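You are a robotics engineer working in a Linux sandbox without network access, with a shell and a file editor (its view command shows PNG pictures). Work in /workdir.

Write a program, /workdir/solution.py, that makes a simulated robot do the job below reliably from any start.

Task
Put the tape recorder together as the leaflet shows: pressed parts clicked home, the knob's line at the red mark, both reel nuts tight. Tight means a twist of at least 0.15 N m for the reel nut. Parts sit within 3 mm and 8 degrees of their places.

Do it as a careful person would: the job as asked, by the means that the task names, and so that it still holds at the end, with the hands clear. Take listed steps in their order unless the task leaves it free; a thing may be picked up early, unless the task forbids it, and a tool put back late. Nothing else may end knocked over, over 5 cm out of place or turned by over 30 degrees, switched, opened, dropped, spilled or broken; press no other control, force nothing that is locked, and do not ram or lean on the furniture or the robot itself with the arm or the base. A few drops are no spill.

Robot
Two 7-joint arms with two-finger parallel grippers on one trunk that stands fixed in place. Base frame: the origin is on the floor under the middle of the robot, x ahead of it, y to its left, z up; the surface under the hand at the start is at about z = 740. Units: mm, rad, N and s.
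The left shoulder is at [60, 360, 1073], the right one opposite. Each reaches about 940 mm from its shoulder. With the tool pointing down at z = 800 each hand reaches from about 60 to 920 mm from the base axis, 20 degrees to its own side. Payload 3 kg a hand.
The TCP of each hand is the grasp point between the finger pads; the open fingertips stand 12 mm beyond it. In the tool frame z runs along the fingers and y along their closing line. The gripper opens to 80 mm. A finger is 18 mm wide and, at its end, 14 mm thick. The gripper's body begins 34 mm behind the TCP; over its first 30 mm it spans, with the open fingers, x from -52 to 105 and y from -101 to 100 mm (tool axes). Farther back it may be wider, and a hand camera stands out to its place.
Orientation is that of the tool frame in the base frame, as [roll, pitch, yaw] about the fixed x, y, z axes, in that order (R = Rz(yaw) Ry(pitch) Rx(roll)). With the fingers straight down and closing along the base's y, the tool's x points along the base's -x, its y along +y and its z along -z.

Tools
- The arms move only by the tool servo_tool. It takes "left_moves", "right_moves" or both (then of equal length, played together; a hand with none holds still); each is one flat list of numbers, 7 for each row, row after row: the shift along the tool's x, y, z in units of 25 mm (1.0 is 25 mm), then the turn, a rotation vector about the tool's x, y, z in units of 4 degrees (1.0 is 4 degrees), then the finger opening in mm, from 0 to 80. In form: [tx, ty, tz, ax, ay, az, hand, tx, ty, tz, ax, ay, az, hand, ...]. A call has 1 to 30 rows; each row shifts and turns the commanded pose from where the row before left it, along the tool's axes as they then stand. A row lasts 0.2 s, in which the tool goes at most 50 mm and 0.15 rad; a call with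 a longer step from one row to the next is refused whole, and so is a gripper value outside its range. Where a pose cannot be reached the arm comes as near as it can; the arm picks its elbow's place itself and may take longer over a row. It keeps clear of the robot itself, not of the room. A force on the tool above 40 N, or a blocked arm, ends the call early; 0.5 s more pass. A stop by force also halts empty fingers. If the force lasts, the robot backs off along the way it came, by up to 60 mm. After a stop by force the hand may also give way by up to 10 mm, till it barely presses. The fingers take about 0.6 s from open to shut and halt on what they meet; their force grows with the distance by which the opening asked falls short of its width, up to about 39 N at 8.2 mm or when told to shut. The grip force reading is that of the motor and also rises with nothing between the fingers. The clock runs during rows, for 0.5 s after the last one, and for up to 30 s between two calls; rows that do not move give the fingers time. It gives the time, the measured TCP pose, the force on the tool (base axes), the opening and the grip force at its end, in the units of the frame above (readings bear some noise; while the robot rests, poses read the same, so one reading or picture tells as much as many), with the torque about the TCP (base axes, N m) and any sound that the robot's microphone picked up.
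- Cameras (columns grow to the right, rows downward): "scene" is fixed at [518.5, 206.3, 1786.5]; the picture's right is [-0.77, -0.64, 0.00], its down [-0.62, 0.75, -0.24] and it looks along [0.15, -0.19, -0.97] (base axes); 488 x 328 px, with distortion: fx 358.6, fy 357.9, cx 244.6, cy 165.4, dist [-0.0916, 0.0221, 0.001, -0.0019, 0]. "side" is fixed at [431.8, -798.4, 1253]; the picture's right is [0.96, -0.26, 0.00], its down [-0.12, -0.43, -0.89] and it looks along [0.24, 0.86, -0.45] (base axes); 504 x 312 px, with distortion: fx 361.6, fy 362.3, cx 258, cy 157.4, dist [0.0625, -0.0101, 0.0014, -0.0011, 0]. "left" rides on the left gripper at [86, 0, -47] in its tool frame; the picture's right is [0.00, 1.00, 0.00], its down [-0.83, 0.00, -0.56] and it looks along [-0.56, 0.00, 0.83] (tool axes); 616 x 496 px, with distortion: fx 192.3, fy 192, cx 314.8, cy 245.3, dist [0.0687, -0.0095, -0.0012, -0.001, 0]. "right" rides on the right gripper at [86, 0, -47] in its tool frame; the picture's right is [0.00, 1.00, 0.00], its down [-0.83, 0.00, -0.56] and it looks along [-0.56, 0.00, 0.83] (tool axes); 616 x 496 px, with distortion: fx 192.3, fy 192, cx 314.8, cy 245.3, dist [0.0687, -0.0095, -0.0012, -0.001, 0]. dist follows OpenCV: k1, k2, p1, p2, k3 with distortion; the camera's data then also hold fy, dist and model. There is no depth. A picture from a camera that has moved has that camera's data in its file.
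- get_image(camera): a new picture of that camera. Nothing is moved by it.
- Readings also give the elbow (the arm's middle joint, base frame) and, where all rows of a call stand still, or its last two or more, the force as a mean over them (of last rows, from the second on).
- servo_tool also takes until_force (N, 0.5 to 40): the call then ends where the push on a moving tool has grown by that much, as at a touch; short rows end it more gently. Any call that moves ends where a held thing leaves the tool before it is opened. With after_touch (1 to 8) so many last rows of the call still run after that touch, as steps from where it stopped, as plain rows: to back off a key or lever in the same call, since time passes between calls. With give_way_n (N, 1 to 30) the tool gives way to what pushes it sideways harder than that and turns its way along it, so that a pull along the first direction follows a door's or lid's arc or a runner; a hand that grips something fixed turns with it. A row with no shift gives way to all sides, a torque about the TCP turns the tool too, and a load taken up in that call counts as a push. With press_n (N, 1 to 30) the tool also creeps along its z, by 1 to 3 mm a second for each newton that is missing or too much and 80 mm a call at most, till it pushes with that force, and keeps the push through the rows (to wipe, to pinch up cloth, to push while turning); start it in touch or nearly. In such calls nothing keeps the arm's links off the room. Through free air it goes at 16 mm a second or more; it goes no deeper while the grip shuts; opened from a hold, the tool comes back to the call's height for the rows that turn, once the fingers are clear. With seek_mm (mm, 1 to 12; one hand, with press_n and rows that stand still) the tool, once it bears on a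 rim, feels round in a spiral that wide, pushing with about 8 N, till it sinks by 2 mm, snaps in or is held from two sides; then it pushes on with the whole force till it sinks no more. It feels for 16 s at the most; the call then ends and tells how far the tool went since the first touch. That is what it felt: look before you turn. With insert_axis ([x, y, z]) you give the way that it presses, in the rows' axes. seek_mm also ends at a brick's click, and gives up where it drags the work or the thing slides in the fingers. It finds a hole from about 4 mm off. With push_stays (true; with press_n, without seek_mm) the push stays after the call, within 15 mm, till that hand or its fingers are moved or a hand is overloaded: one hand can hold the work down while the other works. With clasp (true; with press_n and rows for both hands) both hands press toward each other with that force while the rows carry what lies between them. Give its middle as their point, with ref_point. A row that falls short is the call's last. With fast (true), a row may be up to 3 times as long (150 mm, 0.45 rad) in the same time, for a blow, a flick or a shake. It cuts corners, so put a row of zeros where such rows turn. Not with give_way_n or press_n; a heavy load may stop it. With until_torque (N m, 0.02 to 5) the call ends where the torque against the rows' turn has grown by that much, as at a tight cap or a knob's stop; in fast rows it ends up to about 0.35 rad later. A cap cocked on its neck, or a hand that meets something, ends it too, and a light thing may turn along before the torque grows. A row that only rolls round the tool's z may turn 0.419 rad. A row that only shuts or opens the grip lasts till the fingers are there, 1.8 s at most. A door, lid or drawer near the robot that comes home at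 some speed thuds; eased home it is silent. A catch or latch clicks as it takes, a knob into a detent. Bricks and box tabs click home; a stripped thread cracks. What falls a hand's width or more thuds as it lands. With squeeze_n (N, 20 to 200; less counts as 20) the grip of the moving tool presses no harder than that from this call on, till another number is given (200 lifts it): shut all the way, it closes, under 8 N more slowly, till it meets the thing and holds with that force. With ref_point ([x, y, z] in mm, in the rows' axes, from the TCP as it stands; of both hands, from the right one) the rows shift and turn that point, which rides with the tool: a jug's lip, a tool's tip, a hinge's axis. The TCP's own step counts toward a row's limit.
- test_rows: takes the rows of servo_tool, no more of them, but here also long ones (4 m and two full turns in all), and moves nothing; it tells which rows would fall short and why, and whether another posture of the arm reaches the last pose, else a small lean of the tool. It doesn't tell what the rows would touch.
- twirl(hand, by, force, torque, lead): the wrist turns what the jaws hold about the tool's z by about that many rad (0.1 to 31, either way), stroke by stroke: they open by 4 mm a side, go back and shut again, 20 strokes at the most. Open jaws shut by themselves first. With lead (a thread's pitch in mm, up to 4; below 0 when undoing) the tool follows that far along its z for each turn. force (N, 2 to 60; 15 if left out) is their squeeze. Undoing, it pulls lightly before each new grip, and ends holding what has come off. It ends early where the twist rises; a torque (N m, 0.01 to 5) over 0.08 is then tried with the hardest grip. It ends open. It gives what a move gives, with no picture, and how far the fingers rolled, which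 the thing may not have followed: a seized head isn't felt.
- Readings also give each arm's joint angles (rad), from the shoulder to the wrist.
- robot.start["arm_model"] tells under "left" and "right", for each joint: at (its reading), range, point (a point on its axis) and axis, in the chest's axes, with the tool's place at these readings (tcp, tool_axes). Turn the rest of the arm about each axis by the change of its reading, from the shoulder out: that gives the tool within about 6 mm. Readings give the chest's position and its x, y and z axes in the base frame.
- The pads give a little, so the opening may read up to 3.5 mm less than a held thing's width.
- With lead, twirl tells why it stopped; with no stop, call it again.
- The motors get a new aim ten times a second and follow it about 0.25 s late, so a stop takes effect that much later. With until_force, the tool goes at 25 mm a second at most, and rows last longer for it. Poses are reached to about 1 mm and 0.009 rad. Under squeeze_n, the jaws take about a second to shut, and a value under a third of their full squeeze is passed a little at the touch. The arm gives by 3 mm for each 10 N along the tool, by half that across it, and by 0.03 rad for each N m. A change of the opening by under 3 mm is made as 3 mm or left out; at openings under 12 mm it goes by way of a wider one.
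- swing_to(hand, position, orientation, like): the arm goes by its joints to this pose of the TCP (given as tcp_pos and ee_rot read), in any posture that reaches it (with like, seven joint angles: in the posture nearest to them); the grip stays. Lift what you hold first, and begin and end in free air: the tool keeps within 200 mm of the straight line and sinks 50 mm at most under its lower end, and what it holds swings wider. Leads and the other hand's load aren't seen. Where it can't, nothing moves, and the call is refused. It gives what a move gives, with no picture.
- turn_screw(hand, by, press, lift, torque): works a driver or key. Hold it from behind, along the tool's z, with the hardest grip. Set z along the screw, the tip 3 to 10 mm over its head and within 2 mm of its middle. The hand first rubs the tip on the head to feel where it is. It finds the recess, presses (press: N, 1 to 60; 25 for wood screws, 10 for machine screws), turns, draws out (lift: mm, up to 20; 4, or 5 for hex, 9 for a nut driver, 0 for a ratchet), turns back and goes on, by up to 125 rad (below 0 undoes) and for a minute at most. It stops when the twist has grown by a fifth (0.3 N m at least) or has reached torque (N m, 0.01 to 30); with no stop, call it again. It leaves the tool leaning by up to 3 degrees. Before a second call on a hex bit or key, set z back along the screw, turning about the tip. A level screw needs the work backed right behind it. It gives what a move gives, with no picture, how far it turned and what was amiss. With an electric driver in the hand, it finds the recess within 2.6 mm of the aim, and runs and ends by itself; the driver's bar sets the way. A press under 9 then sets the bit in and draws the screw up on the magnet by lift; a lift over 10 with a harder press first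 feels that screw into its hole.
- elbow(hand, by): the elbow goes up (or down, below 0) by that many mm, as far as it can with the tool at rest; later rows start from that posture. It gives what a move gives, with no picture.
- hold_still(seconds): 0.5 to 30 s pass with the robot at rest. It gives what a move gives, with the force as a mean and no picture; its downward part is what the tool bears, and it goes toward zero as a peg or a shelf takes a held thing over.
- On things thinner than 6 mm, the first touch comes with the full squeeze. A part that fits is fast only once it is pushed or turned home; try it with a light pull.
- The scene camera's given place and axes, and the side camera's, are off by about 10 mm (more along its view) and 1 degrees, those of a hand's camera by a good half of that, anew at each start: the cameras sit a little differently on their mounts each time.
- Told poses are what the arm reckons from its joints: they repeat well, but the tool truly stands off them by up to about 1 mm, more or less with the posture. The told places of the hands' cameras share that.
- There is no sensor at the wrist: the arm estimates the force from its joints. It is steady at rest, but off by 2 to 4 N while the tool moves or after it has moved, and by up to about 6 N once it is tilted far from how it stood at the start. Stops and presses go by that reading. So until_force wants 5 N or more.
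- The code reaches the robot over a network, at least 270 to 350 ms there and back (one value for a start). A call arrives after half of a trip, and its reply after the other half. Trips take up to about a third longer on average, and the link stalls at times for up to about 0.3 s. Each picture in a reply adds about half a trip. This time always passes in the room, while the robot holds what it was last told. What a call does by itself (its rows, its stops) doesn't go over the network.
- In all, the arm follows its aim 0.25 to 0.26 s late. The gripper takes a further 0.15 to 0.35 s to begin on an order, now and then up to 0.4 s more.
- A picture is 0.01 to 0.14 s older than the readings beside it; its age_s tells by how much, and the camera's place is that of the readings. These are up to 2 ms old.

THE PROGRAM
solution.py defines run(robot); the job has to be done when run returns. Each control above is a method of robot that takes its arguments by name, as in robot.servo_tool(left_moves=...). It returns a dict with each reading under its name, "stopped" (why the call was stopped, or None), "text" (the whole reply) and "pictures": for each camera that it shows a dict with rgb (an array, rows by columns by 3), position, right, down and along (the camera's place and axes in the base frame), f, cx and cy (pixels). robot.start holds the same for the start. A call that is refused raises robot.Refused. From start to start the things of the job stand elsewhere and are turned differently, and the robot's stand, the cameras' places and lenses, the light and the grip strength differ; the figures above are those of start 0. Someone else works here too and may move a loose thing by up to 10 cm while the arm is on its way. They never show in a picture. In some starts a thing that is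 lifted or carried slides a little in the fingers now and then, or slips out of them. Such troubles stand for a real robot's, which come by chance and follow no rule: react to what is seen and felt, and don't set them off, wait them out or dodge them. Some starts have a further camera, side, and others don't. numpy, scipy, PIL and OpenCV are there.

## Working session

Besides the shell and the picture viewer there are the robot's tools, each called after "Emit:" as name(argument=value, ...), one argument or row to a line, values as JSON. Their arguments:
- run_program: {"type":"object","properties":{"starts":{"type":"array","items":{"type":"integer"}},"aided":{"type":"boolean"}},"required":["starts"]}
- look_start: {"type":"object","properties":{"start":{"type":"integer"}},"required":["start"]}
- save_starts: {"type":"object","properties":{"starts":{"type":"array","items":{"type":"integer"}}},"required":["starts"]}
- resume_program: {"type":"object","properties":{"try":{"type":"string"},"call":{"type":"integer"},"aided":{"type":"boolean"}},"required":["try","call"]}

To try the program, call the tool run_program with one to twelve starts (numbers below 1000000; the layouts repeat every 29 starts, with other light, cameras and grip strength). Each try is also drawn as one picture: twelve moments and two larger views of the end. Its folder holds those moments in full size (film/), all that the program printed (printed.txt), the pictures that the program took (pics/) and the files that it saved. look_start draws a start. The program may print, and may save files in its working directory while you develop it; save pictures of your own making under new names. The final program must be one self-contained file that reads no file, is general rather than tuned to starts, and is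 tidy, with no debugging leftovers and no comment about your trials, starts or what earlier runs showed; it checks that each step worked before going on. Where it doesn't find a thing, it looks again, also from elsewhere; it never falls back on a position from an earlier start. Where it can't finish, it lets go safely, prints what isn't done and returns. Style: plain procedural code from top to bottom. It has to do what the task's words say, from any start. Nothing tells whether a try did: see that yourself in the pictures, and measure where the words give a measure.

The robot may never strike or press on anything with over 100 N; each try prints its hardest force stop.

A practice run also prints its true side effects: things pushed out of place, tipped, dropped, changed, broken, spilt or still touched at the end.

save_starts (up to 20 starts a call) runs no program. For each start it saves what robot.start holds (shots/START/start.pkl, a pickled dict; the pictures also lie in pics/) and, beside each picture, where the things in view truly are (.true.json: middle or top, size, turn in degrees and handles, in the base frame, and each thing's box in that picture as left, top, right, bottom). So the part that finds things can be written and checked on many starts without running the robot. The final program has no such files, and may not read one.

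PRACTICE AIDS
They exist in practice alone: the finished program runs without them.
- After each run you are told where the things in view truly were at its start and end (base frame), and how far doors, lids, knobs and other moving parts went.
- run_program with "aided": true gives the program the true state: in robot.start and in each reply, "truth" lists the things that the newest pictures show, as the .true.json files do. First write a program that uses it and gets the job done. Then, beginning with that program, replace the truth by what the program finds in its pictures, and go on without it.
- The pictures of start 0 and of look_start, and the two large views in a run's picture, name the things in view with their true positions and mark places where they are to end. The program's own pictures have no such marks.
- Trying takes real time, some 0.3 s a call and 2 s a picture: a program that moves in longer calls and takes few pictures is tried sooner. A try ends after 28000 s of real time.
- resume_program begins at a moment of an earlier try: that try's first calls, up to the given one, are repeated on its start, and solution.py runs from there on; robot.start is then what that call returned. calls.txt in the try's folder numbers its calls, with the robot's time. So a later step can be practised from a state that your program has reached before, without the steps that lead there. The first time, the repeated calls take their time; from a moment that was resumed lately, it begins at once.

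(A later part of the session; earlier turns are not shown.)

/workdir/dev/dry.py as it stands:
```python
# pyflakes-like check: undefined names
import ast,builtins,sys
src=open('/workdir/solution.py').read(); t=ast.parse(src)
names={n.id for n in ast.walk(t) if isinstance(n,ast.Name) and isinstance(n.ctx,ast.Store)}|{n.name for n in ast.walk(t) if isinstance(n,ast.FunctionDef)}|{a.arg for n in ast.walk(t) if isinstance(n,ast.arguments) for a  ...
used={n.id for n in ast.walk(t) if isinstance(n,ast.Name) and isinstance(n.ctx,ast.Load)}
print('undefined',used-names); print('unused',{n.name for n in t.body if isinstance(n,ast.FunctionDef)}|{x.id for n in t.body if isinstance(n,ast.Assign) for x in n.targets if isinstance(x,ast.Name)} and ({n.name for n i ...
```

```bash
cd /workdir; sed -n 1,360p src/f_job.py
```

```text
# ---------------------------------------------------------------- the job

SURVEY = ((620, 230, 960, 0), (690, 175, 945, 65), (750, 230, 950, 0), (750, 200, 940, -60), (720, 135, 930, -115), (690, 230, 940, -170))
SECOND_SURVEY = ((660, 160, 990, 30), (680, 320, 950, 0), (790, 300, 950, -30), (770, 180, 980, -90), (640, 260, 960, -150))
NUT_LEAD = 1.25
NUT_TORQUE = 0.25  # N m
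NUT_TRAVEL = 38  # rad from the thread's start to the reel
NUT_DRAG = 1.5  # a nut takes its reel along a little as it gets tight


def leaflet():
    """The steps in their order: where a part goes, its heading against u, the height of its seat and of what it slides onto."""
    def site(kind, uv, seat, entry, turn=0, click=False):
        return dict(kind=kind, uv=uv, seat=DECK_Z + seat, entry=DECK_Z + entry, turn=turn, click=click)

    return [site('head block', BLOCK_SITE, 0, 8.5, click=True),
            site('speed knob', KNOB_SHAFT, 1.5, 12, turn=90, click=True),
            site('head cover', COVER_SITE, 0, 19, click=True),
            site('pinch roller', PINCH_POST, 0, 22),
            *(site('guide roller', post, 0, 22) for post in GUIDE_POSTS),
            *(site('roller cap', post, 14.3, 22, click=True) for post in (PINCH_POST, *GUIDE_POSTS)),
            *(site('reel platter', spindle, 0, 32) for spindle in SPINDLES),
            site('full reel', SPINDLES[0], 10, 32, turn=90 + NUT_DRAG),
            site('empty reel', SPINDLES[1], 10, 32, turn=90 + NUT_DRAG),
            *(site('reel nut', spindle, 21.5, 32) for spindle in SPINDLES)]


def deck_goal():
    """Where the deck has to stand for the arms to reach all its sites from straight above."""
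    goal = np.array([max(S['edge'] + 160, 680), S['deck'][1], wrap(90, S['deck'][2], 180)])
    sites = np.array([site['uv'] for site in S['sites']])
    while goal[0] > S['edge'] + 125 and np.min([np.linalg.norm(from_deck(goal, sites) - SHOULDER[h][:2], axis=1) for h in HANDS], 0).max() > 775:
        goal[0] -= 5
    return goal


def in_lane(part, goal):
    radius = KINDS[part['kind']][2] / 2
    swept = min(deck_gap(S['deck'] + share * (goal - S['deck']), part['pose'][:2]) for share in np.linspace(0.1, 1, 10))
    return swept < radius + 8 or part['kind'] not in REELS and deck_gap(goal, part['pose'][:2]) < 56


def give_sites():
    """Pairs like parts and like sites from left to right."""
    for kind in KINDS:
        parts = sorted((p for p in S['parts'] if p['kind'] == kind), key=lambda p: p['pose'][1])
        sites = sorted((s for s in S['sites'] if s['kind'] == kind), key=lambda s: from_deck(S['deck'], s['uv'])[1])
        for part, site in zip(parts, sites):
            part['site'], site['part'] = site, part


def look_round(stations, middle_y):
    """Both hands take pictures from mirrored stations (x, y from the middle, z, yaw)."""
    views = {hand: [] for hand in HANDS}
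    for x, y, z, yaw in stations:
        goals = {hand: (within_reach(hand, (x, middle_y + SIDE[hand] * y, z), 0, 0, 5), SIDE[hand] * yaw, 0) for hand in HANDS}
        if not travel_both(goals, 80):
            raise RuntimeError('the arms were stopped while looking round')
        for hand in HANDS:
            views[hand].append(look(hand))
    return views


def find_deck():
    """Finds the deck, and from it the true seat and the colour cast of each hand's camera."""
    start = S['robot'].start
    rough = search_deck([make_view(c, p, start) for c, p in start['pictures'].items() if c != 'side'])
    if rough is None:
        rough = search_deck(sum(look_round([(700, 200, 1100, 0), (700, 200, 1100, -60)], 0).values(), []))
    if rough is None:
        raise RuntimeError('the deck is not in sight')
    for stations in (SURVEY, SECOND_SURVEY):
        views = look_round(stations, rough[1])
        guesses = {hand: search_deck(views[hand]) for hand in HANDS}
        if any(guess is None for guess in guesses.values()):
            continue
        fits = {hand: calibrate(hand, [(views[hand], guesses[hand])], (18, 8, 3, 2)) for hand in HANDS}
        left, right = (fits[hand][0][0] for hand in HANDS)
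        if max(error for _, error in fits.values()) < 0.5 and np.linalg.norm(left[:2] - right[:2]) < 6:
            S['deck'] = face_deck(views['left'] + views['right'], (left + np.r_[right[:2], wrap(right[2], left[2], 180)]) / 2)
            S['survey'] = {hand: (views[hand], fits[hand][0][0]) for hand in HANDS}
            for hand in HANDS:
                balance_white(hand, *S['survey'][hand])
            return views['left'] + views['right']
    raise RuntimeError('the deck could not be measured')


def find_parts(views):
    for attempt in range(2):
        S['parts'], y = [], S['deck'][1]
        for kind, (number, *_) in KINDS.items():
            found = find_kind(kind, views, (480, y - 440), (1000, y + 440), S['parts'], number)
            S['parts'] += [dict(kind=kind, pose=pose, floor=TABLE_Z, lean=0) for score, pose in found if score > 0.3]
            note('found', kind, [(round(s, 2), p.round(1)) for s, p in found])
        if len(S['parts']) == len(S['sites']):
            return views
        if attempt == 0:
            views = views + sum(look_round(SECOND_SURVEY, y).values(), [])
    raise RuntimeError('not all parts were found')


def confirm(part, view):
    """Refines a part's pose if a close view shows it about where it is thought to be."""
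    kind, pose, floor = part['kind'], part['pose'], part['floor']
    seen, support = fit_outline(kind, [view], pose, floor, (6, 3, 2), part['lean'])
    keyed = support > 0.55 and kind in PERIOD and not part['lean']
    turn = wrap((seen[2] if kind in BOXES else read_heading(kind, [view], seen, floor)) - pose[2], 0, PERIOD[kind]) if keyed else 0
    note('confirm', kind, round(support, 2), (seen - pose)[:2].round(1), round(turn, 1), truth_error(part, np.r_[seen[:2], pose[2] + turn]))
    if support < 0.55 or kind in REELS and abs(turn) > 9:
        return False
    part['pose'] = np.r_[seen[:2], pose[2] + (0 if kind in REELS else turn)]  # a reel's spokes are read better from above
    return True


def look_over(hand, xy, yaw, z=900):
    """A picture with the camera about over a place, as far as the arm reaches."""
    yaw = middle_yaw(hand, xy) + np.clip(wrap(yaw - middle_yaw(hand, xy)), -140, 140)
    travel(hand, within_reach(hand, at_height(xy + 50 * heading(yaw), z), yaw, 0, 3), yaw, 0, 80)
    return look(hand)


def nearer_hand(xy):
    return min(HANDS, key=lambda hand: np.linalg.norm(xy - SHOULDER[hand][:2]))


def look_close(part, xy, floor, yaws, beyond=50):
    """A picture of a place from as low as there is room for, with one of these yaws and the TCP so far beyond the place."""
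    points, first = np.concatenate([obstacles(xy, [part]), S['doubtful']]), nearer_hand(xy)
    for hand in (first, HANDS[first == 'left']):
        for z in np.arange(floor + 55, 925, 15):
            for yaw in yaws:
                place = at_height(xy + beyond * heading(yaw), z)
                rating = rate_pose(hand, points, place, yaw, 0, 80)
                if rating and rating[1] > 15 and travel(hand, place, rating[0], 0, 80):
                    return look(hand)
    return look_over(first, xy, yaws[0])


def places_near(part, views, span):
    """The likeliest places of a part within a span of its last one, best first, as (score, rough pose, floor)."""
    kind, xy, site = part['kind'], part['pose'][:2], part['site']
    others, foreign = [p for p in S['parts'] if p is not part], cKDTree(S['room'][:, :2])
    areas = [(xy, span, TABLE_Z)]
    if part['floor'] > TABLE_Z or span > 220:
        areas.append((S['deck'][:2], 150, DECK_Z))
        areas += [(from_deck(S['deck'], site['uv']), 60 if kind == 'reel nut' else 10, site['seat'])] * (site['seat'] > DECK_Z + 5)
        areas += [(p['pose'][:2], 0.4 * KINDS[p['kind']][2], TABLE_Z + KINDS[p['kind']][4]) for p in others
                  if p['floor'] == TABLE_Z and p['kind'] in ('reel platter', *REELS) and KINDS[p['kind']][2] > 1.1 * KINDS[kind][2]]
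    places = []
    for middle, half, floor in areas:
        low, high = (np.clip(middle + by, (S['edge'], -650), (1020, 650)) for by in (-half, half))
        for score, rough in likely_places(kind, views, low, high, others, floor, 3):
            score *= 0.4 if foreign.query(rough[:2])[0] < 12 else 1  # other things on the table may have the same colour
            places.append((score / (1 + np.linalg.norm(rough[:2] - xy) / 300), rough, floor))
    return sorted(places, key=lambda place: -place[0])[:4]


def examine(part, rough, floor):
    """Looks closely at a place; if the part is there, takes down how it stands."""
    kind, xy = part['kind'], rough[:2]
    middle = middle_yaw(nearer_hand(xy), xy)
    if kind in REELS:
        views = [look_over(nearer_hand(xy), xy, middle + turn, floor + 130) for turn in (60, -60)]
    else:
        views = [look_close(part, xy, floor, middle + side * np.array([60, 90, 120])) for side in (1, -1)]
    doubt = 0.06 * part.get('misfits', 0) - (0 if part.get('fell') else 0.15)  # how much less likely it is to be upright
    support, pose, lean = max(read_stances(kind, views, rough, floor), key=lambda stance: stance[0] - doubt * (stance[2] == 0))
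    note('examined', kind, round(support, 2), pose, floor, lean, truth_error(part, pose))
    if support < (0.55 if floor == TABLE_Z else 0.6) or is_taken(kind, pose[:2], [p for p in S['parts'] if p is not part], floor):
        return False
    if lean == 90 and kind in HOLLOW:
        view = look_close(part, pose[:2], floor, pose[2] + np.array([90, -90]), -10)
        lean = 90 if turned(view['told'][:2] - pose[:2], -pose[2])[1] > 0 else -90
        lean *= 1 if underside_shows(kind, [view], pose, floor, lean) else -1
    part.update(pose=pose, floor=floor, lean=lean, unmoved=np.linalg.norm(pose[:2] - part['pose'][:2]) < 3)
    part['fell'] = part.get('fell') or lean != 0
    return True


def find_again(part):
    """Looks for a part that is no longer where it was: round that place first, then all over the table and the deck."""
    xy = part['pose'][:2]
    hand = nearer_hand(xy)
    views = [look_over(hand, xy, middle_yaw(hand, xy) + turn, 930) for turn in (60, -60)]
    for span in (220, 700):
        if span > 220:
            views += sum(look_round(SECOND_SURVEY, S['deck'][1]).values(), [])
        places = places_near(part, views, span)
        note('places', part['kind'], [(round(s, 2), p.round(), f) for s, p, f in places])
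        if any(examine(part, rough, floor) for _, rough, floor in places):
            return
    raise RuntimeError(f"the {part['kind']} is lost")


def check_places(parts, views):
    """Looks again for those of the parts that the views don't show at their places."""
    for part in parts:
        found = find_kind(part['kind'], views, part['pose'][:2] - 6, part['pose'][:2] + 6, [])
        if not (any(score > 0.3 for score, _ in found) or part.get('unmoved') or part['lean']):
            note('not in place', part['kind'])
            find_again(part)


def check_around(xy):
    """After the hand has met something: finds out which of the parts round that place has been moved."""
    hand = nearer_hand(xy)
    views = [look_over(hand, xy, middle_yaw(hand, xy) + turn, 950) for turn in (120, 0, -120)]
    check_places([p for p in S['parts'] if p['floor'] == TABLE_Z and np.linalg.norm(p['pose'][:2] - xy) < 165], views)


def is_held(hold):
    return grip_width(hold['hand']) > 3


def back_out(hold, by=30):
    hand = hold['hand']
    ease_off(hand)
    set_grip(hand, hold['opening'])
    S['held'] = None
    go(hand, S['aim'][hand]['place'] + [0, 0, by], step=12)
    correct_aim(hand, 0.3)


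def grasp(part, hold):
    """Comes down on a part from just above it and shuts the fingers; tells whether they hold it."""
    hand, aside = hold['hand'], side_step(part, hold)
    place = at_height(part['pose'][:2] + turned(hold['offset'], part['pose'][2]), hold['place'][2])
    go(hand, place + aside + [0, 0, 26], wrap(part['pose'][2] + hold['turn'] + hold['skew'], S['aim'][hand]['yaw']))
    if lower(hand, place[2] + 1.5, 10) and (not aside.any() or go(hand, place + [0, 0, 1.5], step=2, until_force=8)):
        settle(hand, place[:2])
        lower(hand, place[2] + S['aim'][hand]['place'][2] - tcp(hand)[2], 10)
    width = set_grip(hand, 0) if tcp(hand)[2] < place[2] + 2.5 else 0
    held = width > 3 and abs(width - hold['width']) < (6 if hold['skew'] else 3.2)
    note('took' if held else 'pick failed', part['kind'], 'miss', (tcp(hand) - place).round(1), 'w', grip_width(hand), aside)
    if held:
        hold.update(rise=tcp(hand)[2] - part['floor'], start=part['pose'][:2], start_yaw=S['aim'][hand]['yaw'], floor=part['floor'])
        S['held'] = part, hold
    else:
        part.setdefault('failed', []).append((hand, hold['yaw']))
    if aside.any():
        set_grip(hand, 0 if held else hold['opening'])
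        go(hand, S['aim'][hand]['place'] + aside + [0, 0, 2], step=3)
    if not held:
        back_out(hold)
    return held


def pick_up(part, hold):
    """Takes a part as planned, after a last look; tells whether it is in the hand."""
    hand, planned = hold['hand'], part['pose'].copy()
    if not travel(hand, hold['place'] + side_step(part, hold) + [0, 0, 28], hold['yaw'], hold['pitch'], hold['opening']):
        part.setdefault('failed', []).append((hand, hold['yaw']))
        return False
    unmoved = part.pop('unmoved', False)  # found at the same place from above: a poor close view needn't stop the pick
    if not confirm(part, look(hand)) and not unmoved:
        find_again(part)
        return False
    turn = part['pose'][2] - planned[2]
    if part['kind'] == 'speed knob' and not part['lean']:
        hold['turn'], hold['end_yaw'], turn = hold['turn'] - turn, hold['end_yaw'] - turn, 0
    if np.linalg.norm(part['pose'][:2] - planned[:2]) > 5 or abs(turn) > 6 or abs(hold['end_yaw'] - middle_yaw(hand, hold['end'])) > 160:
        return False
    if not grasp(part, hold):
        check_around(part['pose'][:2])
    return S['held'] is not None


def still_held(part, hold):
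    """Whether the part is still in the hand; one that has slipped out is looked for."""
    hand = hold['hand']
    if is_held(hold):
        return True
    note('LOST', part['kind'], tcp(hand), grip_width(hand), S['now']['stopped'])
    S['held'] = None
    correct_aim(hand, 1)
    xy = tcp(hand)[:2] - turned(hold['offset'], S['aim'][hand]['yaw'] - hold['turn'])
    part.update(pose=np.r_[xy, 0], fell=True, floor=DECK_Z if tcp(hand)[2] > DECK_Z and deck_gap(S['deck'], xy) < 80 else TABLE_Z)
    find_again(part)
    return False


def carry(part, hold, xy, yaw, pitch, bottom):
    """Brings the held part over a place; tells whether it is still in the hand there."""
    hand = hold['hand']
    place = at_height(xy + turned(hold['offset'], yaw - hold['turn']), bottom + hold['rise'])
    height = max(carry_height(part, hold, place, yaw, pitch), place[2])
    for _ in range(2):
        if travel(hand, place, yaw, pitch, height=height, step=36) or not is_held(hold):
            return still_held(part, hold)
        height += 30
    raise RuntimeError(f"the arm was stopped with the {part['kind']} in the hand")


def bottom_of(hold):
    return tcp(hold['hand'])[2] - hold['rise']


def put_down(part, hold, xy, yaw, pitch, floor=TABLE_Z):
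    """Sets the held part down; if that spot turns out to be taken, the part goes back to where it came from."""
    hand, tips = hold['hand'], pitch != hold['pitch']
    if tips:
        hold['rise'] = grip_rise(pitch) + 2
    if not carry(part, hold, xy, yaw, pitch, floor + 29):
        return
    lower(hand, floor + hold['rise'] + 8, 8)
    lower(hand, floor + hold['rise'] - 0.3, 6, 2)
    if bottom_of(hold) > floor + 2 and not pitch:
        press(hand, 6)
    note('put', part['kind'], round(bottom_of(hold) - floor, 1))
    if bottom_of(hold) > floor + 6 and not tips and xy is not hold['start']:
        S['spots'][np.linalg.norm(S['spots'][:, :2] - xy, axis=1) < 25, 2] = 0
        put_back()
        check_around(xy)
        return
    part.update(pose=np.r_[xy, yaw - hold['turn']], floor=floor)
    back_out(hold)
    if part['lean'] or not confirm(part, look(hand)):
        find_again(part)


def put_back():
    """Sets down what the hand holds at the place that it was taken from."""
    part, hold = S['held']
    hand = hold['hand']
    ease_off(hand)
    go(hand, S['aim'][hand]['place'] + [0, 0, 24], step=4)
    correct_aim(hand, 1)
    put_down(part, hold, hold['start'], hold['start_yaw'], hold['pitch'], hold['floor'])


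def shift(part, decks):
    """Moves a part to a free spot from which it can be mounted, tips a fallen one towards upright, or makes room round it."""
    part, hold = plan_move(part, decks)
    note('shift', part['kind'], hold['hand'], part['pose'].round(), part['lean'], hold['end'], 'yaw', round(hold['yaw']), round(hold['end_yaw']), hold['pitch'], hold['end_pitch'], round(hold['room']))
    if pick_up(part, hold):
        part.setdefault('spots', []).extend([hold['end']] * (hold['pitch'] == hold['end_pitch']))
        put_down(part, hold, hold['end'], hold['end_yaw'], hold['end_pitch'])


def clear_lane(goal):
    for _ in range(40):
        lane = [p for p in S['parts'] if p['floor'] < DECK_Z and (p['floor'] > TABLE_Z or in_lane(p, goal))]
        if lane:
            shift(max(lane, key=lambda p: (p['floor'], KINDS[p['kind']][2])), [S['deck'], goal])
            continue
        near = [p for p in S['parts'] if p['floor'] == TABLE_Z and p['pose'][0] < goal[0] + 20 and deck_gap(goal, p['pose'][:2]) < 130]
        check_places(near, sum(look_round([(640, 170, 930, 0)], S['deck'][1]).values(), []))
        if not any(in_lane(part, goal) for part in near):
            return
    raise RuntimeError('the table in front of the deck could not be cleared')


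def deck_stands(view, deck, tolerance=4.5):
    """Whether the plate's edges that the view should show are where they should be."""
    edges = plate_edges(view, deck, 4 + 2 * tolerance)
    off = np.abs(edge_errors(view, edges, deck, None) / edges[:, 5]) > tolerance
    note('deck check', [(int((edges[:, 3] == axis).sum()), int(off[edges[:, 3] == axis].sum())) for axis in (0, 1)])
    return len(edges) > 15 and all(np.sum(off[edges[:, 3] == axis] - 0.7) < 5 for axis in (0, 1))
```

```bash
cd /workdir; sed -n 360,680p src/f_job.py
```

```text
    return len(edges) > 15 and all(np.sum(off[edges[:, 3] == axis] - 0.7) < 5 for axis in (0, 1))


def follow_deck(views, guess):
    """Measures the deck where it is thought to be, or else looks for it anew; the parts on it go along."""
    deck = fit_deck(views, guess, (24, 12, 5, 2))
    if deck is None or not all(deck_stands(view, deck) for view in views):
        views = sum(look_round(SURVEY[:3], guess[1]).values(), [])
        rough = search_deck(views)
        deck = None if rough is None else fit_deck(views, np.r_[rough[:2], wrap(rough[2], guess[2], 180)], (12, 5, 2))
    if deck is None:
        raise RuntimeError('the deck is lost')
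    for part in S['parts']:
        if part['floor'] >= DECK_Z:
            part['pose'] = np.r_[from_deck(deck, to_deck(S['deck'], part['pose'][:2])), part['pose'][2] + deck[2] - S['deck'][2]]
    S['deck'] = deck


def pull_deck(end):
    """Both hands take the deck by its two nearer posts, ease its weight and draw it to a nearby pose."""
    deck, goals = S['deck'], {}
    posts = np.array(GUIDE_POSTS if heading(deck[2] + 90)[0] > 0 else SPINDLES[::-1], float)
    for hand, xy in zip(HANDS, from_deck(deck, posts)):
        yaw, place = -60 * SIDE[hand], at_height(xy, DECK_Z + 17)
        pitch = next((p for p in (0, 10, 18, 26, 34) if spare_reach(hand, place, tool_axes(yaw, p)) > 0), None)
        if pitch is None:
            raise RuntimeError('the deck is out of reach')
        goals[hand] = (place + [0, 0, 34], yaw, pitch)
    travel_both(goals, 26)
    down = all(deck_stands(look(hand), deck) for hand in HANDS)
    down = down and play({hand: rows_to(hand, goals[hand][0] - [0, 0, 34], step=5) for hand in HANDS}, until_force=10)
    if down:
        play({hand: rows_to(hand, S['aim'][hand]['place'], grip=0) + still_rows(hand, 7) for hand in HANDS})
    if down and all(3 < grip_width(hand) < 10 for hand in HANDS):
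        count = int(np.linalg.norm(end[:2] - deck[:2]) / 4) + 2
        play({hand: rows_to(hand, S['aim'][hand]['place'] + [0, 0, 4], count=2)
              + rows_to(hand, S['aim'][hand]['place'] + at_height(from_deck(end, uv) - from_deck(deck, uv), 0), count=count)
              + rows_to(hand, S['aim'][hand]['place'] - [0, 0, 4], count=2) for hand, uv in zip(HANDS, posts)})
        moved = np.mean([tcp(hand)[:2] - goals[hand][0][:2] for hand in HANDS], 0)
        deck = deck + (end - deck) * np.linalg.norm(moved) / np.linalg.norm(end[:2] - deck[:2])
    play({hand: rows_to(hand, S['aim'][hand]['place'], grip=26) + still_rows(hand, 5) for hand in HANDS})
    play({hand: rows_to(hand, at_height(S['aim'][hand]['place'][:2], 930), step=20) + still_rows(hand) for hand in HANDS})
    for hand in HANDS:
        correct_aim(hand, 0.3)
    follow_deck([look(hand) for hand in HANDS], deck)
    note('pulled', deck.round(1), S['deck'])


def bring_deck_near():
    for _ in range(8):
        goal = deck_goal()
        way = S['deck'][0] - goal[0]
        if way < 8:
            return
        clear_lane(goal)
        pull_deck(S['deck'] + (goal - S['deck']) / np.ceil(way / 105))
    raise RuntimeError('the deck could not be drawn near enough')


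def measure_deck():
    """Each hand measures the deck from where it will work, since the two arms reckon places a little differently."""
    for hand in HANDS:
        xy = S['deck'][:2] + [-30, 30 * SIDE[hand]]
        views = [look_over(hand, xy, middle_yaw(hand, xy) + turn, 915) for turn in (135, 45, -45, -135)]
        follow_deck(views, S['deck'])
        poses, error = calibrate(hand, [(views, S['deck']), S['survey'][hand]], (6, 3, 2))
        note('deck', hand, poses[0].round(2), round(error, 2), S['mount'][hand].round(2))
        if error > 0.5:
            raise RuntimeError('the deck could not be measured')
        S['decks'][hand] = poses[0]
    S['deck'] = (S['decks']['left'] + S['decks']['right']) / 2


def read_held_knob(part, hold, view):
    """The knob can't be turned once it is home, so a small turn that it has taken in the fingers is allowed for before.
    Tells whether to go on: after a large turn it is set down and taken anew."""
    hand = hold['hand']
    slip = wrap(line_heading([view], tcp(hand)[:2], bottom_of(hold) + 0.5) + hold['turn'] - S['aim'][hand]['yaw'])
    note('knob slip', round(slip, 1), truth_error(part, np.r_[tcp(hand)[:2], slip + S['aim'][hand]['yaw'] - hold['turn']]))
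    if abs(slip) > 8:
        return 'misfits' in part
    hold['turn'] -= 0.6 * slip  # this slanted view is about as sure as the grip
    return True


def aim_at_site(site, hold):
    """Brings the held part right over its site."""
    hand, deck = hold['hand'], S['decks'][hold['hand']]
    angle = hold['end_heading'] + deck[2] - S['deck'][2]
    place = at_height(from_deck(deck, site['uv']) + turned(hold['offset'], angle), site['entry'] + 4 + hold['rise'])
    go(hand, at_height(place[:2], S['aim'][hand]['place'][2]), wrap(angle + hold['turn'], S['aim'][hand]['yaw']))
    go(hand, place, step=4, until_force=12)
    settle(hand, place[:2])
    note('aimed', site['kind'], (tcp(hand) - place).round(1))


def slide_on(site, hold):
    """Lowers the part onto its site, feels for the hole if it bears on a rim, and presses it home if it clicks."""
    hand, seat = hold['hand'], site['seat']
    low = seat + (4.5 if site['click'] else 7)
    lower(hand, seat - 2 + hold['rise'], 6, 1.5)
    note('touch', site['kind'], round(bottom_of(hold) - seat, 1), S['now'][hand + '_force'])
    clicked = 'snap' in S['now']['text']
    if bottom_of(hold) > seat + 2:
        clicked |= press(hand, 8)
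    if bottom_of(hold) > low and not clicked and is_held(hold):
        clicked = press(hand, 9, seek_mm=5)
    for force in (14, 20, 26, 30, 30) if site['click'] else ():
        if not clicked and is_held(hold) and (bottom_of(hold) < low or force < 25):
            clicked = press(hand, force)
    note('pressed', site['kind'], round(bottom_of(hold) - seat, 1), clicked)
    return is_held(hold) and (clicked if site['click'] else bottom_of(hold) < low)


def thread_reel(site, hold):
    """A reel held by its rim tips over under a push, so it feels for its spindle with light touches, most likely places first."""
    hand = hold['hand']
    middle, z = tcp(hand)[:2], S['aim'][hand]['place'][2]
    offsets = 1.7 * grid((-2, -2), (2, 2), 1).reshape(-1, 2) @ [[1, 0], [0.5, 0.87]]
    for offset in sorted(offsets, key=lambda o: np.hypot(*(o * [1, 1.4])))[:19]:
        xy = middle + turned(offset, S['aim'][hand]['yaw'])
        go(hand, at_height(xy, z))
        settle(hand, xy)
        lower(hand, site['seat'] - 1 + hold['rise'], 6, 1.5)
        note('peck', offset, round(site['entry'] - bottom_of(hold), 1))
        if bottom_of(hold) < site['entry'] - 7 or not is_held(hold):
            lower(hand, site['seat'] - 1 + hold['rise'], 6, 1.5)
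            return is_held(hold)
        go(hand, at_height(S['aim'][hand]['place'][:2], z), step=4)
    return False


def tighten(hand, site, rolled=0):
    """Twirls the held nut till it stops at the torque with all its turns made; tells whether it is tight."""
    place, early, S['held'] = tcp(hand), 0, None
    lowest = site['seat'] + GRIP_RISE + 3.5  # fingertips that touched the reel would turn it
    for _ in range(12):
        yaw = middle_yaw(hand, place) + np.clip(S['aim'][hand]['yaw'] - middle_yaw(hand, place), -110, 110)
        if rolled:
            set_grip(hand, 38)
            go(hand, at_height(place[:2], max(place[2] - NUT_LEAD * rolled / (2 * np.pi), lowest)), yaw)
        by = -2 if early == 2 else 14 if rolled < NUT_TRAVEL else 6  # a nut that jams early is backed off a little
        S['now'] = S['robot'].twirl(hand=hand, by=by, force=15, lead=NUT_LEAD if by > 0 else -NUT_LEAD,
                                    torque=NUT_TORQUE if rolled < NUT_TRAVEL else 0.8 * NUT_TORQUE)
        trace({hand: []}, {})
        correct_aim(hand, 1)
        S['aim'][hand]['grip'] = grip_width(hand)
        rolled += np.copysign(S['now']['fingers rolled'], by)
        stopped = by > 0 and 'rose to the torque' in S['now']['text']
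        note('twirl', round(tcp(hand)[2] - GRIP_RISE - site['seat'], 1), round(rolled, 1), stopped)
        if stopped and rolled > NUT_TRAVEL - 2.5:
            go(hand, at_height(place[:2], lowest - 2), yaw)
            set_grip(hand, 0)  # a last short turn with the whole grip, which slips before the thread can suffer
            go(hand, S['aim'][hand]['place'], yaw - 10)
            return grip_width(hand) > 20
        early = early + 1 if stopped else 0
    return False


def screw_on(site, hold):
    """Sets the nut on its spindle and turns it down till it is tight; tells whether it is."""
    hand = hold['hand']
    lower(hand, site['seat'] + hold['rise'], 6, 1.5)
    note('touch', site['kind'], round(bottom_of(hold) - site['seat'], 1), S['now'][hand + '_force'])
    if bottom_of(hold) > site['entry'] - 1.5:
        press(hand, 6)
    if bottom_of(hold) > site['entry'] - 1.5:
        press(hand, 9, seek_mm=5)
        ease_off(hand)
    return bottom_of(hold) < site['entry'] - 1.5 and is_held(hold) and tighten(hand, site)


def take_mounted(part, hand):
    """Takes hold of a part on its site; gives the hold, or None."""
    hold = best_take(part, [hand])
    return hold if hold and travel(hand, hold['place'] + [0, 0, 28], hold['yaw'], 0, hold['opening']) and grasp(part, hold) else None


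def turn_mounted(part, hand, by):
    """Turns a part on its shaft and lets go of it; tells whether it got hold of it."""
    if hold := take_mounted(part, hand):
        yaws, z = S['aim'][hand]['yaw'] + np.linspace(0, by, 2 + int(abs(by) / 3))[1:], S['aim'][hand]['place'][2]
        play({hand: sum((rows_to(hand, at_height(part['pose'][:2] + turned(hold['offset'], yaw - hold['turn']), z), yaw) for yaw in yaws), [])})
        part['pose'][2] += by
        back_out(hold, 36)
    return hold is not None


def heading_error(site, hand):
    """Looks by how much the knob or a reel is turned from the way that the leaflet shows."""
    part = site['part']
    if part['kind'] in REELS:
        view = look_over(hand, part['pose'][:2], S['aim'][hand]['yaw'], 940)
        part['pose'][2] = spoke_heading(part['kind'], [view], part['pose'][:2], part['floor'])
    else:
        confirm(part, look(hand))
    error = wrap(part['pose'][2] - S['decks'][hand][2] - site['turn'], 0, PERIOD[part['kind']])
    note('true up', part['kind'], round(error, 1), truth_error(part, part['pose']))
    return error


def true_up(site, hand):
    for _ in range(4):
        error = heading_error(site, hand)
        if abs(error) < 3.5:
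            return
        turn_mounted(site['part'], hand, -error)
    raise RuntimeError(f"the {site['kind']} could not be turned to its mark")


def check_reel(site, hand):
    """If a nut has dragged its reel round, slackens the nut, turns the reel back and tightens the nut again."""
    under = next(s for s in S['sites'] if s['kind'] in REELS and s['uv'] == site['uv'])
    for _ in range(3):
        if abs(heading_error(under, hand) + NUT_DRAG) < 6:
            return
        if turn_mounted(site['part'], hand, 80):
            true_up(under, hand)
            hold = take_mounted(site['part'], hand)
            if not (hold and tighten(hand, site, NUT_TRAVEL - 1.4)):
                raise RuntimeError('the reel nut did not get tight')
            back_out(hold, 36)
    raise RuntimeError(f"the {under['kind']} does not stay at its mark")


def is_seated(site, hand):
    """Whether a close view, or else two from above, show the part on its site."""
    part, xy = site['part'], site['part']['pose'][:2]
    for attempt in range(2):
        views = [look_over(hand, xy, middle_yaw(hand, xy) + turn, 930) for turn in (60, -60)] if attempt else [look(hand)]
        pose, support = fit_outline(part['kind'], views, part['pose'], site['seat'])
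        note('seated', part['kind'], round(support, 2), pose[:2] - xy, truth_error(part, pose))
        if support > 0.55 and np.linalg.norm(pose[:2] - xy) < 3:
            return True
    return False


def mount(site):
    """One try at a step of the leaflet; tells whether the part is now on its site."""
    part, kind = site['part'], site['kind']
    site['over'] = [p for p in S['parts'] if p['floor'] > TABLE_Z and p['kind'] == 'head block' and kind == 'head cover']
    hold = None if part['lean'] else plan_mount(part, site)
    if hold is None:
        shift(part, [S['deck']])
        return False
    hand = hold['hand']
    note('mount', kind, hand, part['pose'].round(), 'yaw', round(hold['yaw']), round(hold['end_yaw']), round(hold['room']))
    if not (pick_up(part, hold) and carry(part, hold, hold['end'], hold['end_yaw'], 0, site['entry'] + 14)):
        return False
    view = look(hand)
    in_hand(part, hold)
    done = deck_stands(view, S['decks'][hand], 2) and (kind != 'speed knob' or read_held_knob(part, hold, view))
    if done:
        aim_at_site(site, hold)
        done = is_held(hold) and (screw_on if kind == 'reel nut' else thread_reel if kind in REELS else slide_on)(site, hold)
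    if not done:
        if S['held'] is None:
            raise RuntimeError(f'the {kind} did not get tight')
        if still_held(part, hold):
            put_back()
            part['misfits'] = part.get('misfits', 0) + 1
            find_again(part)
            measure_deck()
        return False
    part.update(pose=np.r_[hold['end'], hold['end_heading']], floor=site['seat'])
    back_out(hold, 36)
    if not (site['click'] or kind == 'reel nut' or is_seated(site, hand)):
        find_again(part)
        return False
    if kind == 'speed knob' and abs(heading_error(site, hand)) > 8:
        raise RuntimeError('the speed knob has clicked home off its mark')
    if kind in REELS:
        true_up(site, hand)
    if kind == 'reel nut':
        check_reel(site, hand)
    return True


def assemble():
    for site in S['sites']:
        if not site.get('done'):
            keep()
            site['done'] = any(mount(site) for _ in range(16))
        if not site['done']:
            raise RuntimeError(f"the {site['kind']} could not be mounted")


def withdraw():
    """Lets go of what is still held, back at its place or else right below the hand, and draws both arms back."""
    for step in ('put back', 'let go', *HANDS):
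        try:
            if step == 'put back' and S['held']:
                put_back()
            elif step == 'let go' and S['held']:
                hold = S['held'][1]
                lower(hold['hand'], TABLE_Z + hold['rise'], 6)
                back_out(hold)
            elif step in HANDS:
                rest(step)
        except Exception as trouble:
            print('While withdrawing:', trouble)


def run(robot):
    begin(robot)
    S['sites'] = leaflet()
    try:
        map_room(find_parts(find_deck()))
        give_sites()
        keep()
        bring_deck_near()
        measure_deck()
        assemble()
    except Exception as trouble:  # whatever went wrong, the hands let go safely
        note('STOPPED', trouble, __import__('traceback').format_exc()[-600:])
        print('Stopped:', trouble)
    withdraw()
    missing = [site['kind'] for site in S['sites'] if not site.get('done')]
    print('Not done: ' + ', '.join(missing) if missing else 'The tape recorder is put together.')
```

```bash
cd /workdir; cat src/a_head.py src/d_move.py
```

```text
"""Assembles the tape recorder. Lengths are in mm and angles in degrees unless a name says otherwise."""
import cv2
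import numpy as np
from scipy import ndimage
from scipy.optimize import least_squares
from scipy.spatial import cKDTree
from scipy.spatial.transform import Rotation

HANDS = ('left', 'right')
SIDE = {'left': 1, 'right': -1}
TABLE_Z = 740.0
DECK_Z = 812.0

# The deck's frame: u runs to the right as seen from its front, v to its back.
CASE = np.array([145.0, 110.0])
PLATE = np.array([140.0, 105.0])
SPINDLES = ((-72, 42), (72, 42))
GUIDE_POSTS = ((-118, -50), (118, -50))
PINCH_POST = (58, -74)
CAPSTAN = (58, -55)
BRASS_PINS = ((-28, -55), (4, -55))
BLOCK_SITE = (-12, -53.6)
COVER_SITE = (-12, -58.2)
KNOB_SHAFT = (-78, -84)
RED_MARK = (-78, -66.6)

S = {}  # everything the program knows: readings, aims, camera corrections, deck, parts


def wrap(angle, near=0.0, period=360.0):
    return near + (angle - near + period / 2) % period - period / 2


def heading(angle):
    return np.array([np.cos(np.radians(angle)), np.sin(np.radians(angle))])


def bearing(vector):
    return np.degrees(np.arctan2(vector[1], vector[0]))


def turned(points, angle):
    c, s = heading(angle)
    return np.asarray(points, float) @ np.array([[c, s], [-s, c]])


def at_height(xy, z):
    xy = np.asarray(xy, float)
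    return np.concatenate([xy, np.broadcast_to(z, xy.shape[:-1])[..., None]], -1)


def from_deck(deck, uv):
    return deck[:2] + turned(uv, deck[2])


def to_deck(deck, xy):
    return turned(np.asarray(xy, float) - deck[:2], -deck[2])


# ---------------------------------------------------------------- the arms
# A hand's attitude is a yaw (0: camera towards the robot) and a pitch about the closing line (above 0: camera lower).

SHOULDER = {hand: np.array([60.0, 360.0 * SIDE[hand], 1073.0]) for hand in HANDS}
TRAVEL_Z = 885.0
INNER_REACH = 485.0  # nearer to the shoulder the upper arm stands upright, and the arm may pass into its mirrored posture


def tool_axes(yaw, pitch):
    return Rotation.from_euler('ZY', [yaw, -pitch], degrees=True).as_matrix() * [-1, 1, -1]


def middle_yaw(hand, xy):
    """The yaw at which the wrist is in the middle of its range."""
    return bearing(np.asarray(xy)[:2] - SHOULDER[hand][:2]) - 45 * SIDE[hand]


def spare_reach(hand, place, axes):
    along = axes[:, 2]
    wrist = place - 207 * along - SHOULDER[hand]
    return 712 - np.hypot(np.linalg.norm(np.cross(wrist, along)) - 88, wrist @ along)


def tcp(hand):
    return tool_pose(hand, S['now'])[0]


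def grip_width(hand):
    return S['now'][hand + '_grip_width']


def correct_aim(hand, share):
    """Rows add to the commanded pose, which can't be read: the pose reckoned for it is drawn towards the measured one."""
    aim, (place, axes) = S['aim'][hand], tool_pose(hand, S['now'])
    turn = Rotation.from_matrix(aim['axes'].T @ axes).as_rotvec()
    if np.linalg.norm(place - aim['place']) > 1.5 or np.linalg.norm(turn) > 0.015:
        share = 1.0
    aim['place'] = aim['place'] + share * (place - aim['place'])
    aim['axes'] = aim['axes'] @ Rotation.from_rotvec(share * turn).as_matrix()
    if share == 1:
        aim['yaw'] = wrap(bearing(axes[:, 1]) - 90, middle_yaw(hand, place))
        aim['pitch'] = np.degrees(np.arcsin(-axes[2, 0]))


def begin(robot):
    S.update(robot=robot, now=robot.start, aim={}, mount={}, white={}, decks={}, parts=[], held=None)
    for hand in HANDS:
        place, axes = tool_pose(hand, robot.start)
        S['aim'][hand] = dict(place=place, axes=axes, grip=80.0)
        S['mount'][hand] = np.zeros(6)
        correct_aim(hand, 1)


def rows_to(hand, place, yaw=None, pitch=None, grip=None, step=45.0, count=1):
    """Rows from the hand's aim to a new one."""
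    old = S['aim'][hand]
    new = dict(place=np.array(place, float), yaw=old['yaw'] if yaw is None else yaw,
               pitch=old['pitch'] if pitch is None else pitch, grip=old['grip'] if grip is None else float(grip))
    turn = np.hypot(new['yaw'] - old['yaw'], new['pitch'] - old['pitch'])
    turn += np.degrees(Rotation.from_matrix(old['axes'].T @ tool_axes(old['yaw'], old['pitch'])).magnitude())
    count = max(count, int(np.ceil(max(np.linalg.norm(new['place'] - old['place']) / step, turn / 7.5))))
    slant = Rotation.from_matrix(tool_axes(old['yaw'], old['pitch']).T @ old['axes']).as_rotvec()
    rows, last, last_axes = [], old['place'], old['axes']
    for share in np.arange(1, count + 1) / count:
        place, yaw, pitch = (old[key] + share * (new[key] - old[key]) for key in ('place', 'yaw', 'pitch'))
        axes = tool_axes(yaw, pitch) @ Rotation.from_rotvec((1 - share) * slant).as_matrix()
        rows.append([*((place - last) @ last_axes / 25), *(Rotation.from_matrix(last_axes.T @ axes).as_rotvec(degrees=True) / 4), new['grip']])
        last, last_axes = place, axes
    S['aim'][hand] = dict(new, axes=last_axes)
    return rows


def still_rows(hand, count=1):
    return [[0] * 6 + [S['aim'][hand]['grip']]] * count


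def play(rows, **options):
    """Plays each hand's rows; tells whether all of them were gone through."""
    count = max(len(r) for r in rows.values())
    rows = {hand: r + still_rows(hand, count - len(r)) for hand, r in rows.items()}
    for first in range(0, count, 30):
        moves = {hand + '_moves': [float(v) for row in r[first:first + 30] for v in row] for hand, r in rows.items()}
        S['now'] = S['robot'].servo_tool(**moves, **options)
        trace(rows, options)
        if S['now']['stopped'] or 'out of reach' in S['now']['text']:
            if 'left the tool' in S['now']['text']:  # the fingers get time to shut, so that their opening shows it
                S['now'] = S['robot'].servo_tool(**{hand + '_moves': still_rows(hand)[0] * 4 for hand in rows})
            for hand in rows if 'until_force' in options else HANDS:
                correct_aim(hand, 1)
            return False
    return True


def go(hand, place, yaw=None, pitch=None, grip=None, step=45.0, **options):
    return play({hand: rows_to(hand, place, yaw, pitch, grip, step)}, **options)


def within_reach(hand, place, yaw, pitch, spare):
    place = np.array(place, float)
    while np.linalg.norm(place[:2] - SHOULDER[hand][:2]) < INNER_REACH + 0.6 * max(place[2] - TRAVEL_Z, 0):
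        place[:2] -= 0.005 * (SHOULDER[hand][:2] - place[:2])
    while spare_reach(hand, place, tool_axes(yaw, pitch)) < spare:
        place[:2] += 0.005 * (SHOULDER[hand][:2] - place[:2])
    return place


def way_across(hand, place, yaw, pitch, height):
    """The poses from the hand's aim to a new one at some height: straight on, or bent where the arm's reach demands it."""
    aim = S['aim'][hand]
    ends = np.array([[*aim['place'][:2], max(aim['place'][2], height), aim['yaw'], aim['pitch']], [*place[:2], max(place[2], height), yaw, pitch]])
    line = [(pose[:3], *pose[3:]) for pose in np.linspace(*ends, 17)[1:]]
    bent = [(within_reach(hand, *pose, 2), *pose[1:]) for pose in line[:-1]]
    return line[-1:] if all(np.array_equal(a[0], b[0]) for a, b in zip(line, bent)) else bent + line[-1:]


def travel_rows(hand, place, yaw, pitch, grip=None, height=TRAVEL_Z, step=45.0):
    """Up to the given height, across, and down to the place."""
    start, rows = S['aim'][hand]['place'], []
    if start[2] < height - 1:
        rows += rows_to(hand, at_height(start[:2], height), step=step * 0.6) + still_rows(hand)
    for pose in way_across(hand, place, yaw, pitch, height):
        rows += rows_to(hand, *pose, grip, step)
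    if place[2] < height - 1:
        rows += still_rows(hand) + rows_to(hand, place, step=step * 0.5)
    return rows + still_rows(hand)


def travel(hand, place, yaw, pitch=0, grip=None, height=TRAVEL_Z, step=45.0):
    """Moves one hand through free air, after the other one has made room; tells whether it arrived."""
    other = HANDS[hand == 'left']
    if np.linalg.norm(S['aim'][other]['place'] - rest_place(other)) > 30:
        rest(other)
    if is_mirrored(hand) and not S['held']:
        rest(hand)
    arrived = play({hand: travel_rows(hand, place, yaw, pitch, grip, height, step)})
    correct_aim(hand, 0.3)
    return arrived


def travel_both(goals, grip=None):
    """Moves both hands at once, after one that reaches over to the other's side has come back."""
    middle = np.mean([goal[0][1] for goal in goals.values()])
    for hand in HANDS:
        if SIDE[hand] * (S['aim'][hand]['place'][1] - middle) < 50 or is_mirrored(hand):
            rest(hand)
    arrived = play({hand: travel_rows(hand, *goal, grip) for hand, goal in goals.items()})
    for hand in HANDS:
        correct_aim(hand, 0.3)
    return arrived


def rest_place(hand):
    return np.array([610.0, 520.0 * SIDE[hand], 950.0])


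def is_mirrored(hand):
    """In its mirrored posture an arm reckons its place differently, and its elbow gets in the other one's way."""
    return abs(S['now'][hand + '_joint angles'][2]) > 1.8


def unmirror(hand):
    joints = S['now'][hand + '_joint angles']
    try:
        S['now'] = S['robot'].swing_to(hand=hand, position=S['now'][hand + '_tcp_pos'], orientation=S['now'][hand + '_ee_rot'],
                                       like=[wrap(joints[0] + joints[2], 0, 2 * np.pi), 0.25, 0, joints[3], 0, 0.8, joints[6]])
    except S['robot'].Refused as trouble:
        print(f'The {hand} arm keeps its posture:', trouble)
    correct_aim(hand, 1)
    note('unmirror', hand, joints, S['now'][hand + '_joint angles'], S['now']['text'][-200:])


def rest(hand):
    for height in (TRAVEL_Z + 15, TRAVEL_Z + 70):
        if play({hand: travel_rows(hand, rest_place(hand), 0, 0, height=height)}):
            correct_aim(hand, 0.3)
            if is_mirrored(hand):
                unmirror(hand)
            return
    raise RuntimeError(f'the {hand} arm could not be drawn back')


def settle(hand, xy):
    """Takes out most of what friction in the joints leaves between the tool and its place."""
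    for _ in range(2):
        miss = xy - tcp(hand)[:2]
        if np.linalg.norm(miss) > 0.4:
            go(hand, S['aim'][hand]['place'] + at_height(0.8 * miss, 0))


def set_grip(hand, opening):
    S['aim'][hand]['grip'] = float(opening)
    play({hand: still_rows(hand)})
    return grip_width(hand)


def lower(hand, z, force=8, step=4.0):
    """Goes straight down; tells whether it got there without a touch."""
    xy = S['aim'][hand]['place'][:2]
    free = go(hand, at_height(xy, z), step=step, until_force=force)
    S['aim'][hand]['place'][:2] = xy
    return free


def press(hand, force, **options):
    """Pushes straight down with this force till the hand sinks no further; tells whether something clicked."""
    for _ in range(4):
        aside = np.array(S['now'][hand + '_force'][:2])  # the arm strains sideways under a push, which would jam the part
        relief = rows_to(hand, S['aim'][hand]['place'] + at_height(0.15 * aside * (np.linalg.norm(aside) > 5 and not options), 0))
        play({hand: relief + still_rows(hand, 4)}, press_n=force, **options)
        correct_aim(hand, 1)
        if options or 'snap' in S['now']['text'] or S['now'][hand + '_force'][2] > force - 2.5:
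            break
    return 'snap' in S['now']['text']


def ease_off(hand):
    """Takes back the push that the arm's give keeps up after pressing."""
    for _ in range(4):
        push = S['now'][hand + '_force'][2]
        if push < 3.5:
            break
        go(hand, S['aim'][hand]['place'] + [0, 0, 0.45 * push], step=5)
    correct_aim(hand, 1)


def look(hand):
    return make_view(hand, S['robot'].get_image(camera=hand)['pictures'][hand], S['now'])
```

```bash
cd /workdir/runs/034_start246; awk '$2>535 && $2<575' calls.txt; echo; awk '$2>1075 && $2<1102' calls.txt; ls pics | sort -n | sed -n '60,70p'; cat ../../dev/build.sh; cat ../../dev/final.sh; ls ../../dev
```

```text
253 535.9 s servo_tool
254 536.2 s get_image
255 537.4 s servo_tool
256 539.7 s servo_tool
257 540.7 s servo_tool
258 542.2 s servo_tool
259 546.3 s servo_tool
260 546.6 s get_image
261 547.9 s servo_tool
262 549.3 s servo_tool
263 550.4 s servo_tool
264 553.7 s servo_tool
265 555.5 s servo_tool
266 559.5 s servo_tool
267 561.6 s servo_tool
268 565.5 s servo_tool
269 567.5 s servo_tool
270 569.4 s servo_tool
271 570.8 s servo_tool
272 572.3 s servo_tool
273 572.6 s get_image

482 1077.5 s servo_tool
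483 1077.8 s get_image
484 1079.1 s servo_tool
485 1081.3 s servo_tool
486 1082.5 s servo_tool
487 1084.0 s servo_tool
488 1088.4 s servo_tool
489 1088.8 s get_image
490 1090.0 s servo_tool
491 1091.4 s servo_tool
492 1096.1 s servo_tool
493 1097.1 s servo_tool
494 1098.6 s servo_tool
495 1100.0 s servo_tool
496 1100.3 s get_image
152_left.png
154_left.json
154_left.png
157_left.json
157_left.png
159_left.json
159_left.png
161_left.json
161_left.png
164_left.json
164_left.png
#!/bin/sh
cd /workdir; cat src/[a-z]_*.py dev/trace.py "$@" > solution.py; python -m py_compile solution.py && wc -l solution.py
#!/bin/sh
cd /workdir; cat src/[a-z]_*.py | grep -v '^ *\(note\|trace\|keep\|in_hand\)(' > solution.py
python -m py_compile solution.py && wc -l solution.py && python dev/dry.py && grep -n 'truth\|pickle\|open(' solution.py
python - <<'PY'
import ast
t=ast.parse(open('/workdir/solution.py').read())
for f in t.body:
    if isinstance(f,ast.FunctionDef):
        st={n.id for n in ast.walk(f) if isinstance(n,ast.Name) and isinstance(n.ctx,ast.Store)}|{a.arg for a in f.args.args}
        ld={n.id for n in ast.walk(f) if isinstance(n,ast.Name) and isinstance(n.ctx,ast.Load)}
        if st-ld-{'_'}: print(f.name, 'unused', st-ld-{'_'})
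PY
base.py
build.sh
cal009.npz
cal017.pkl
calib0.py
cam.py
cand0.pkl
cand6.pkl
cover.py
crop.py
crops.py
dry.py
exam.pkl
feat.py
final.sh
k1.py
k2.py
k3.py
knob.pkl
lg.sh
m.png
m0.png
m2.png
m6.png
mont.py
o1.txt
o2.txt
off.py
ondeck.pkl
q.py
q2.py
q3.py
r1.py
r2.py
r3.py
solution_028.py
solution_034.py
src_028
src_029
src_034
src_bak1
st1.py
st2.py
st3.py
story.py
t0.py
t1.py
tipped.pkl
tmp
trace.py
truthtab.py
v1.py
v10.py
v11.py
v12.py
v13.py
v14.py
v15.py
v16.py
v17.py
v18.py
v2.py
v2s.py
v3.py
v4.py
v5.py
v6.py
v7.py
v8.py
v9.py
w1.py
w2.py
w3.py
w4.py
w5.py
whole.py
x_drop.py
x_drop2.py
x_exp.py
x_knob.py
x_nut.py
x_twist.py
x_wall.py
```

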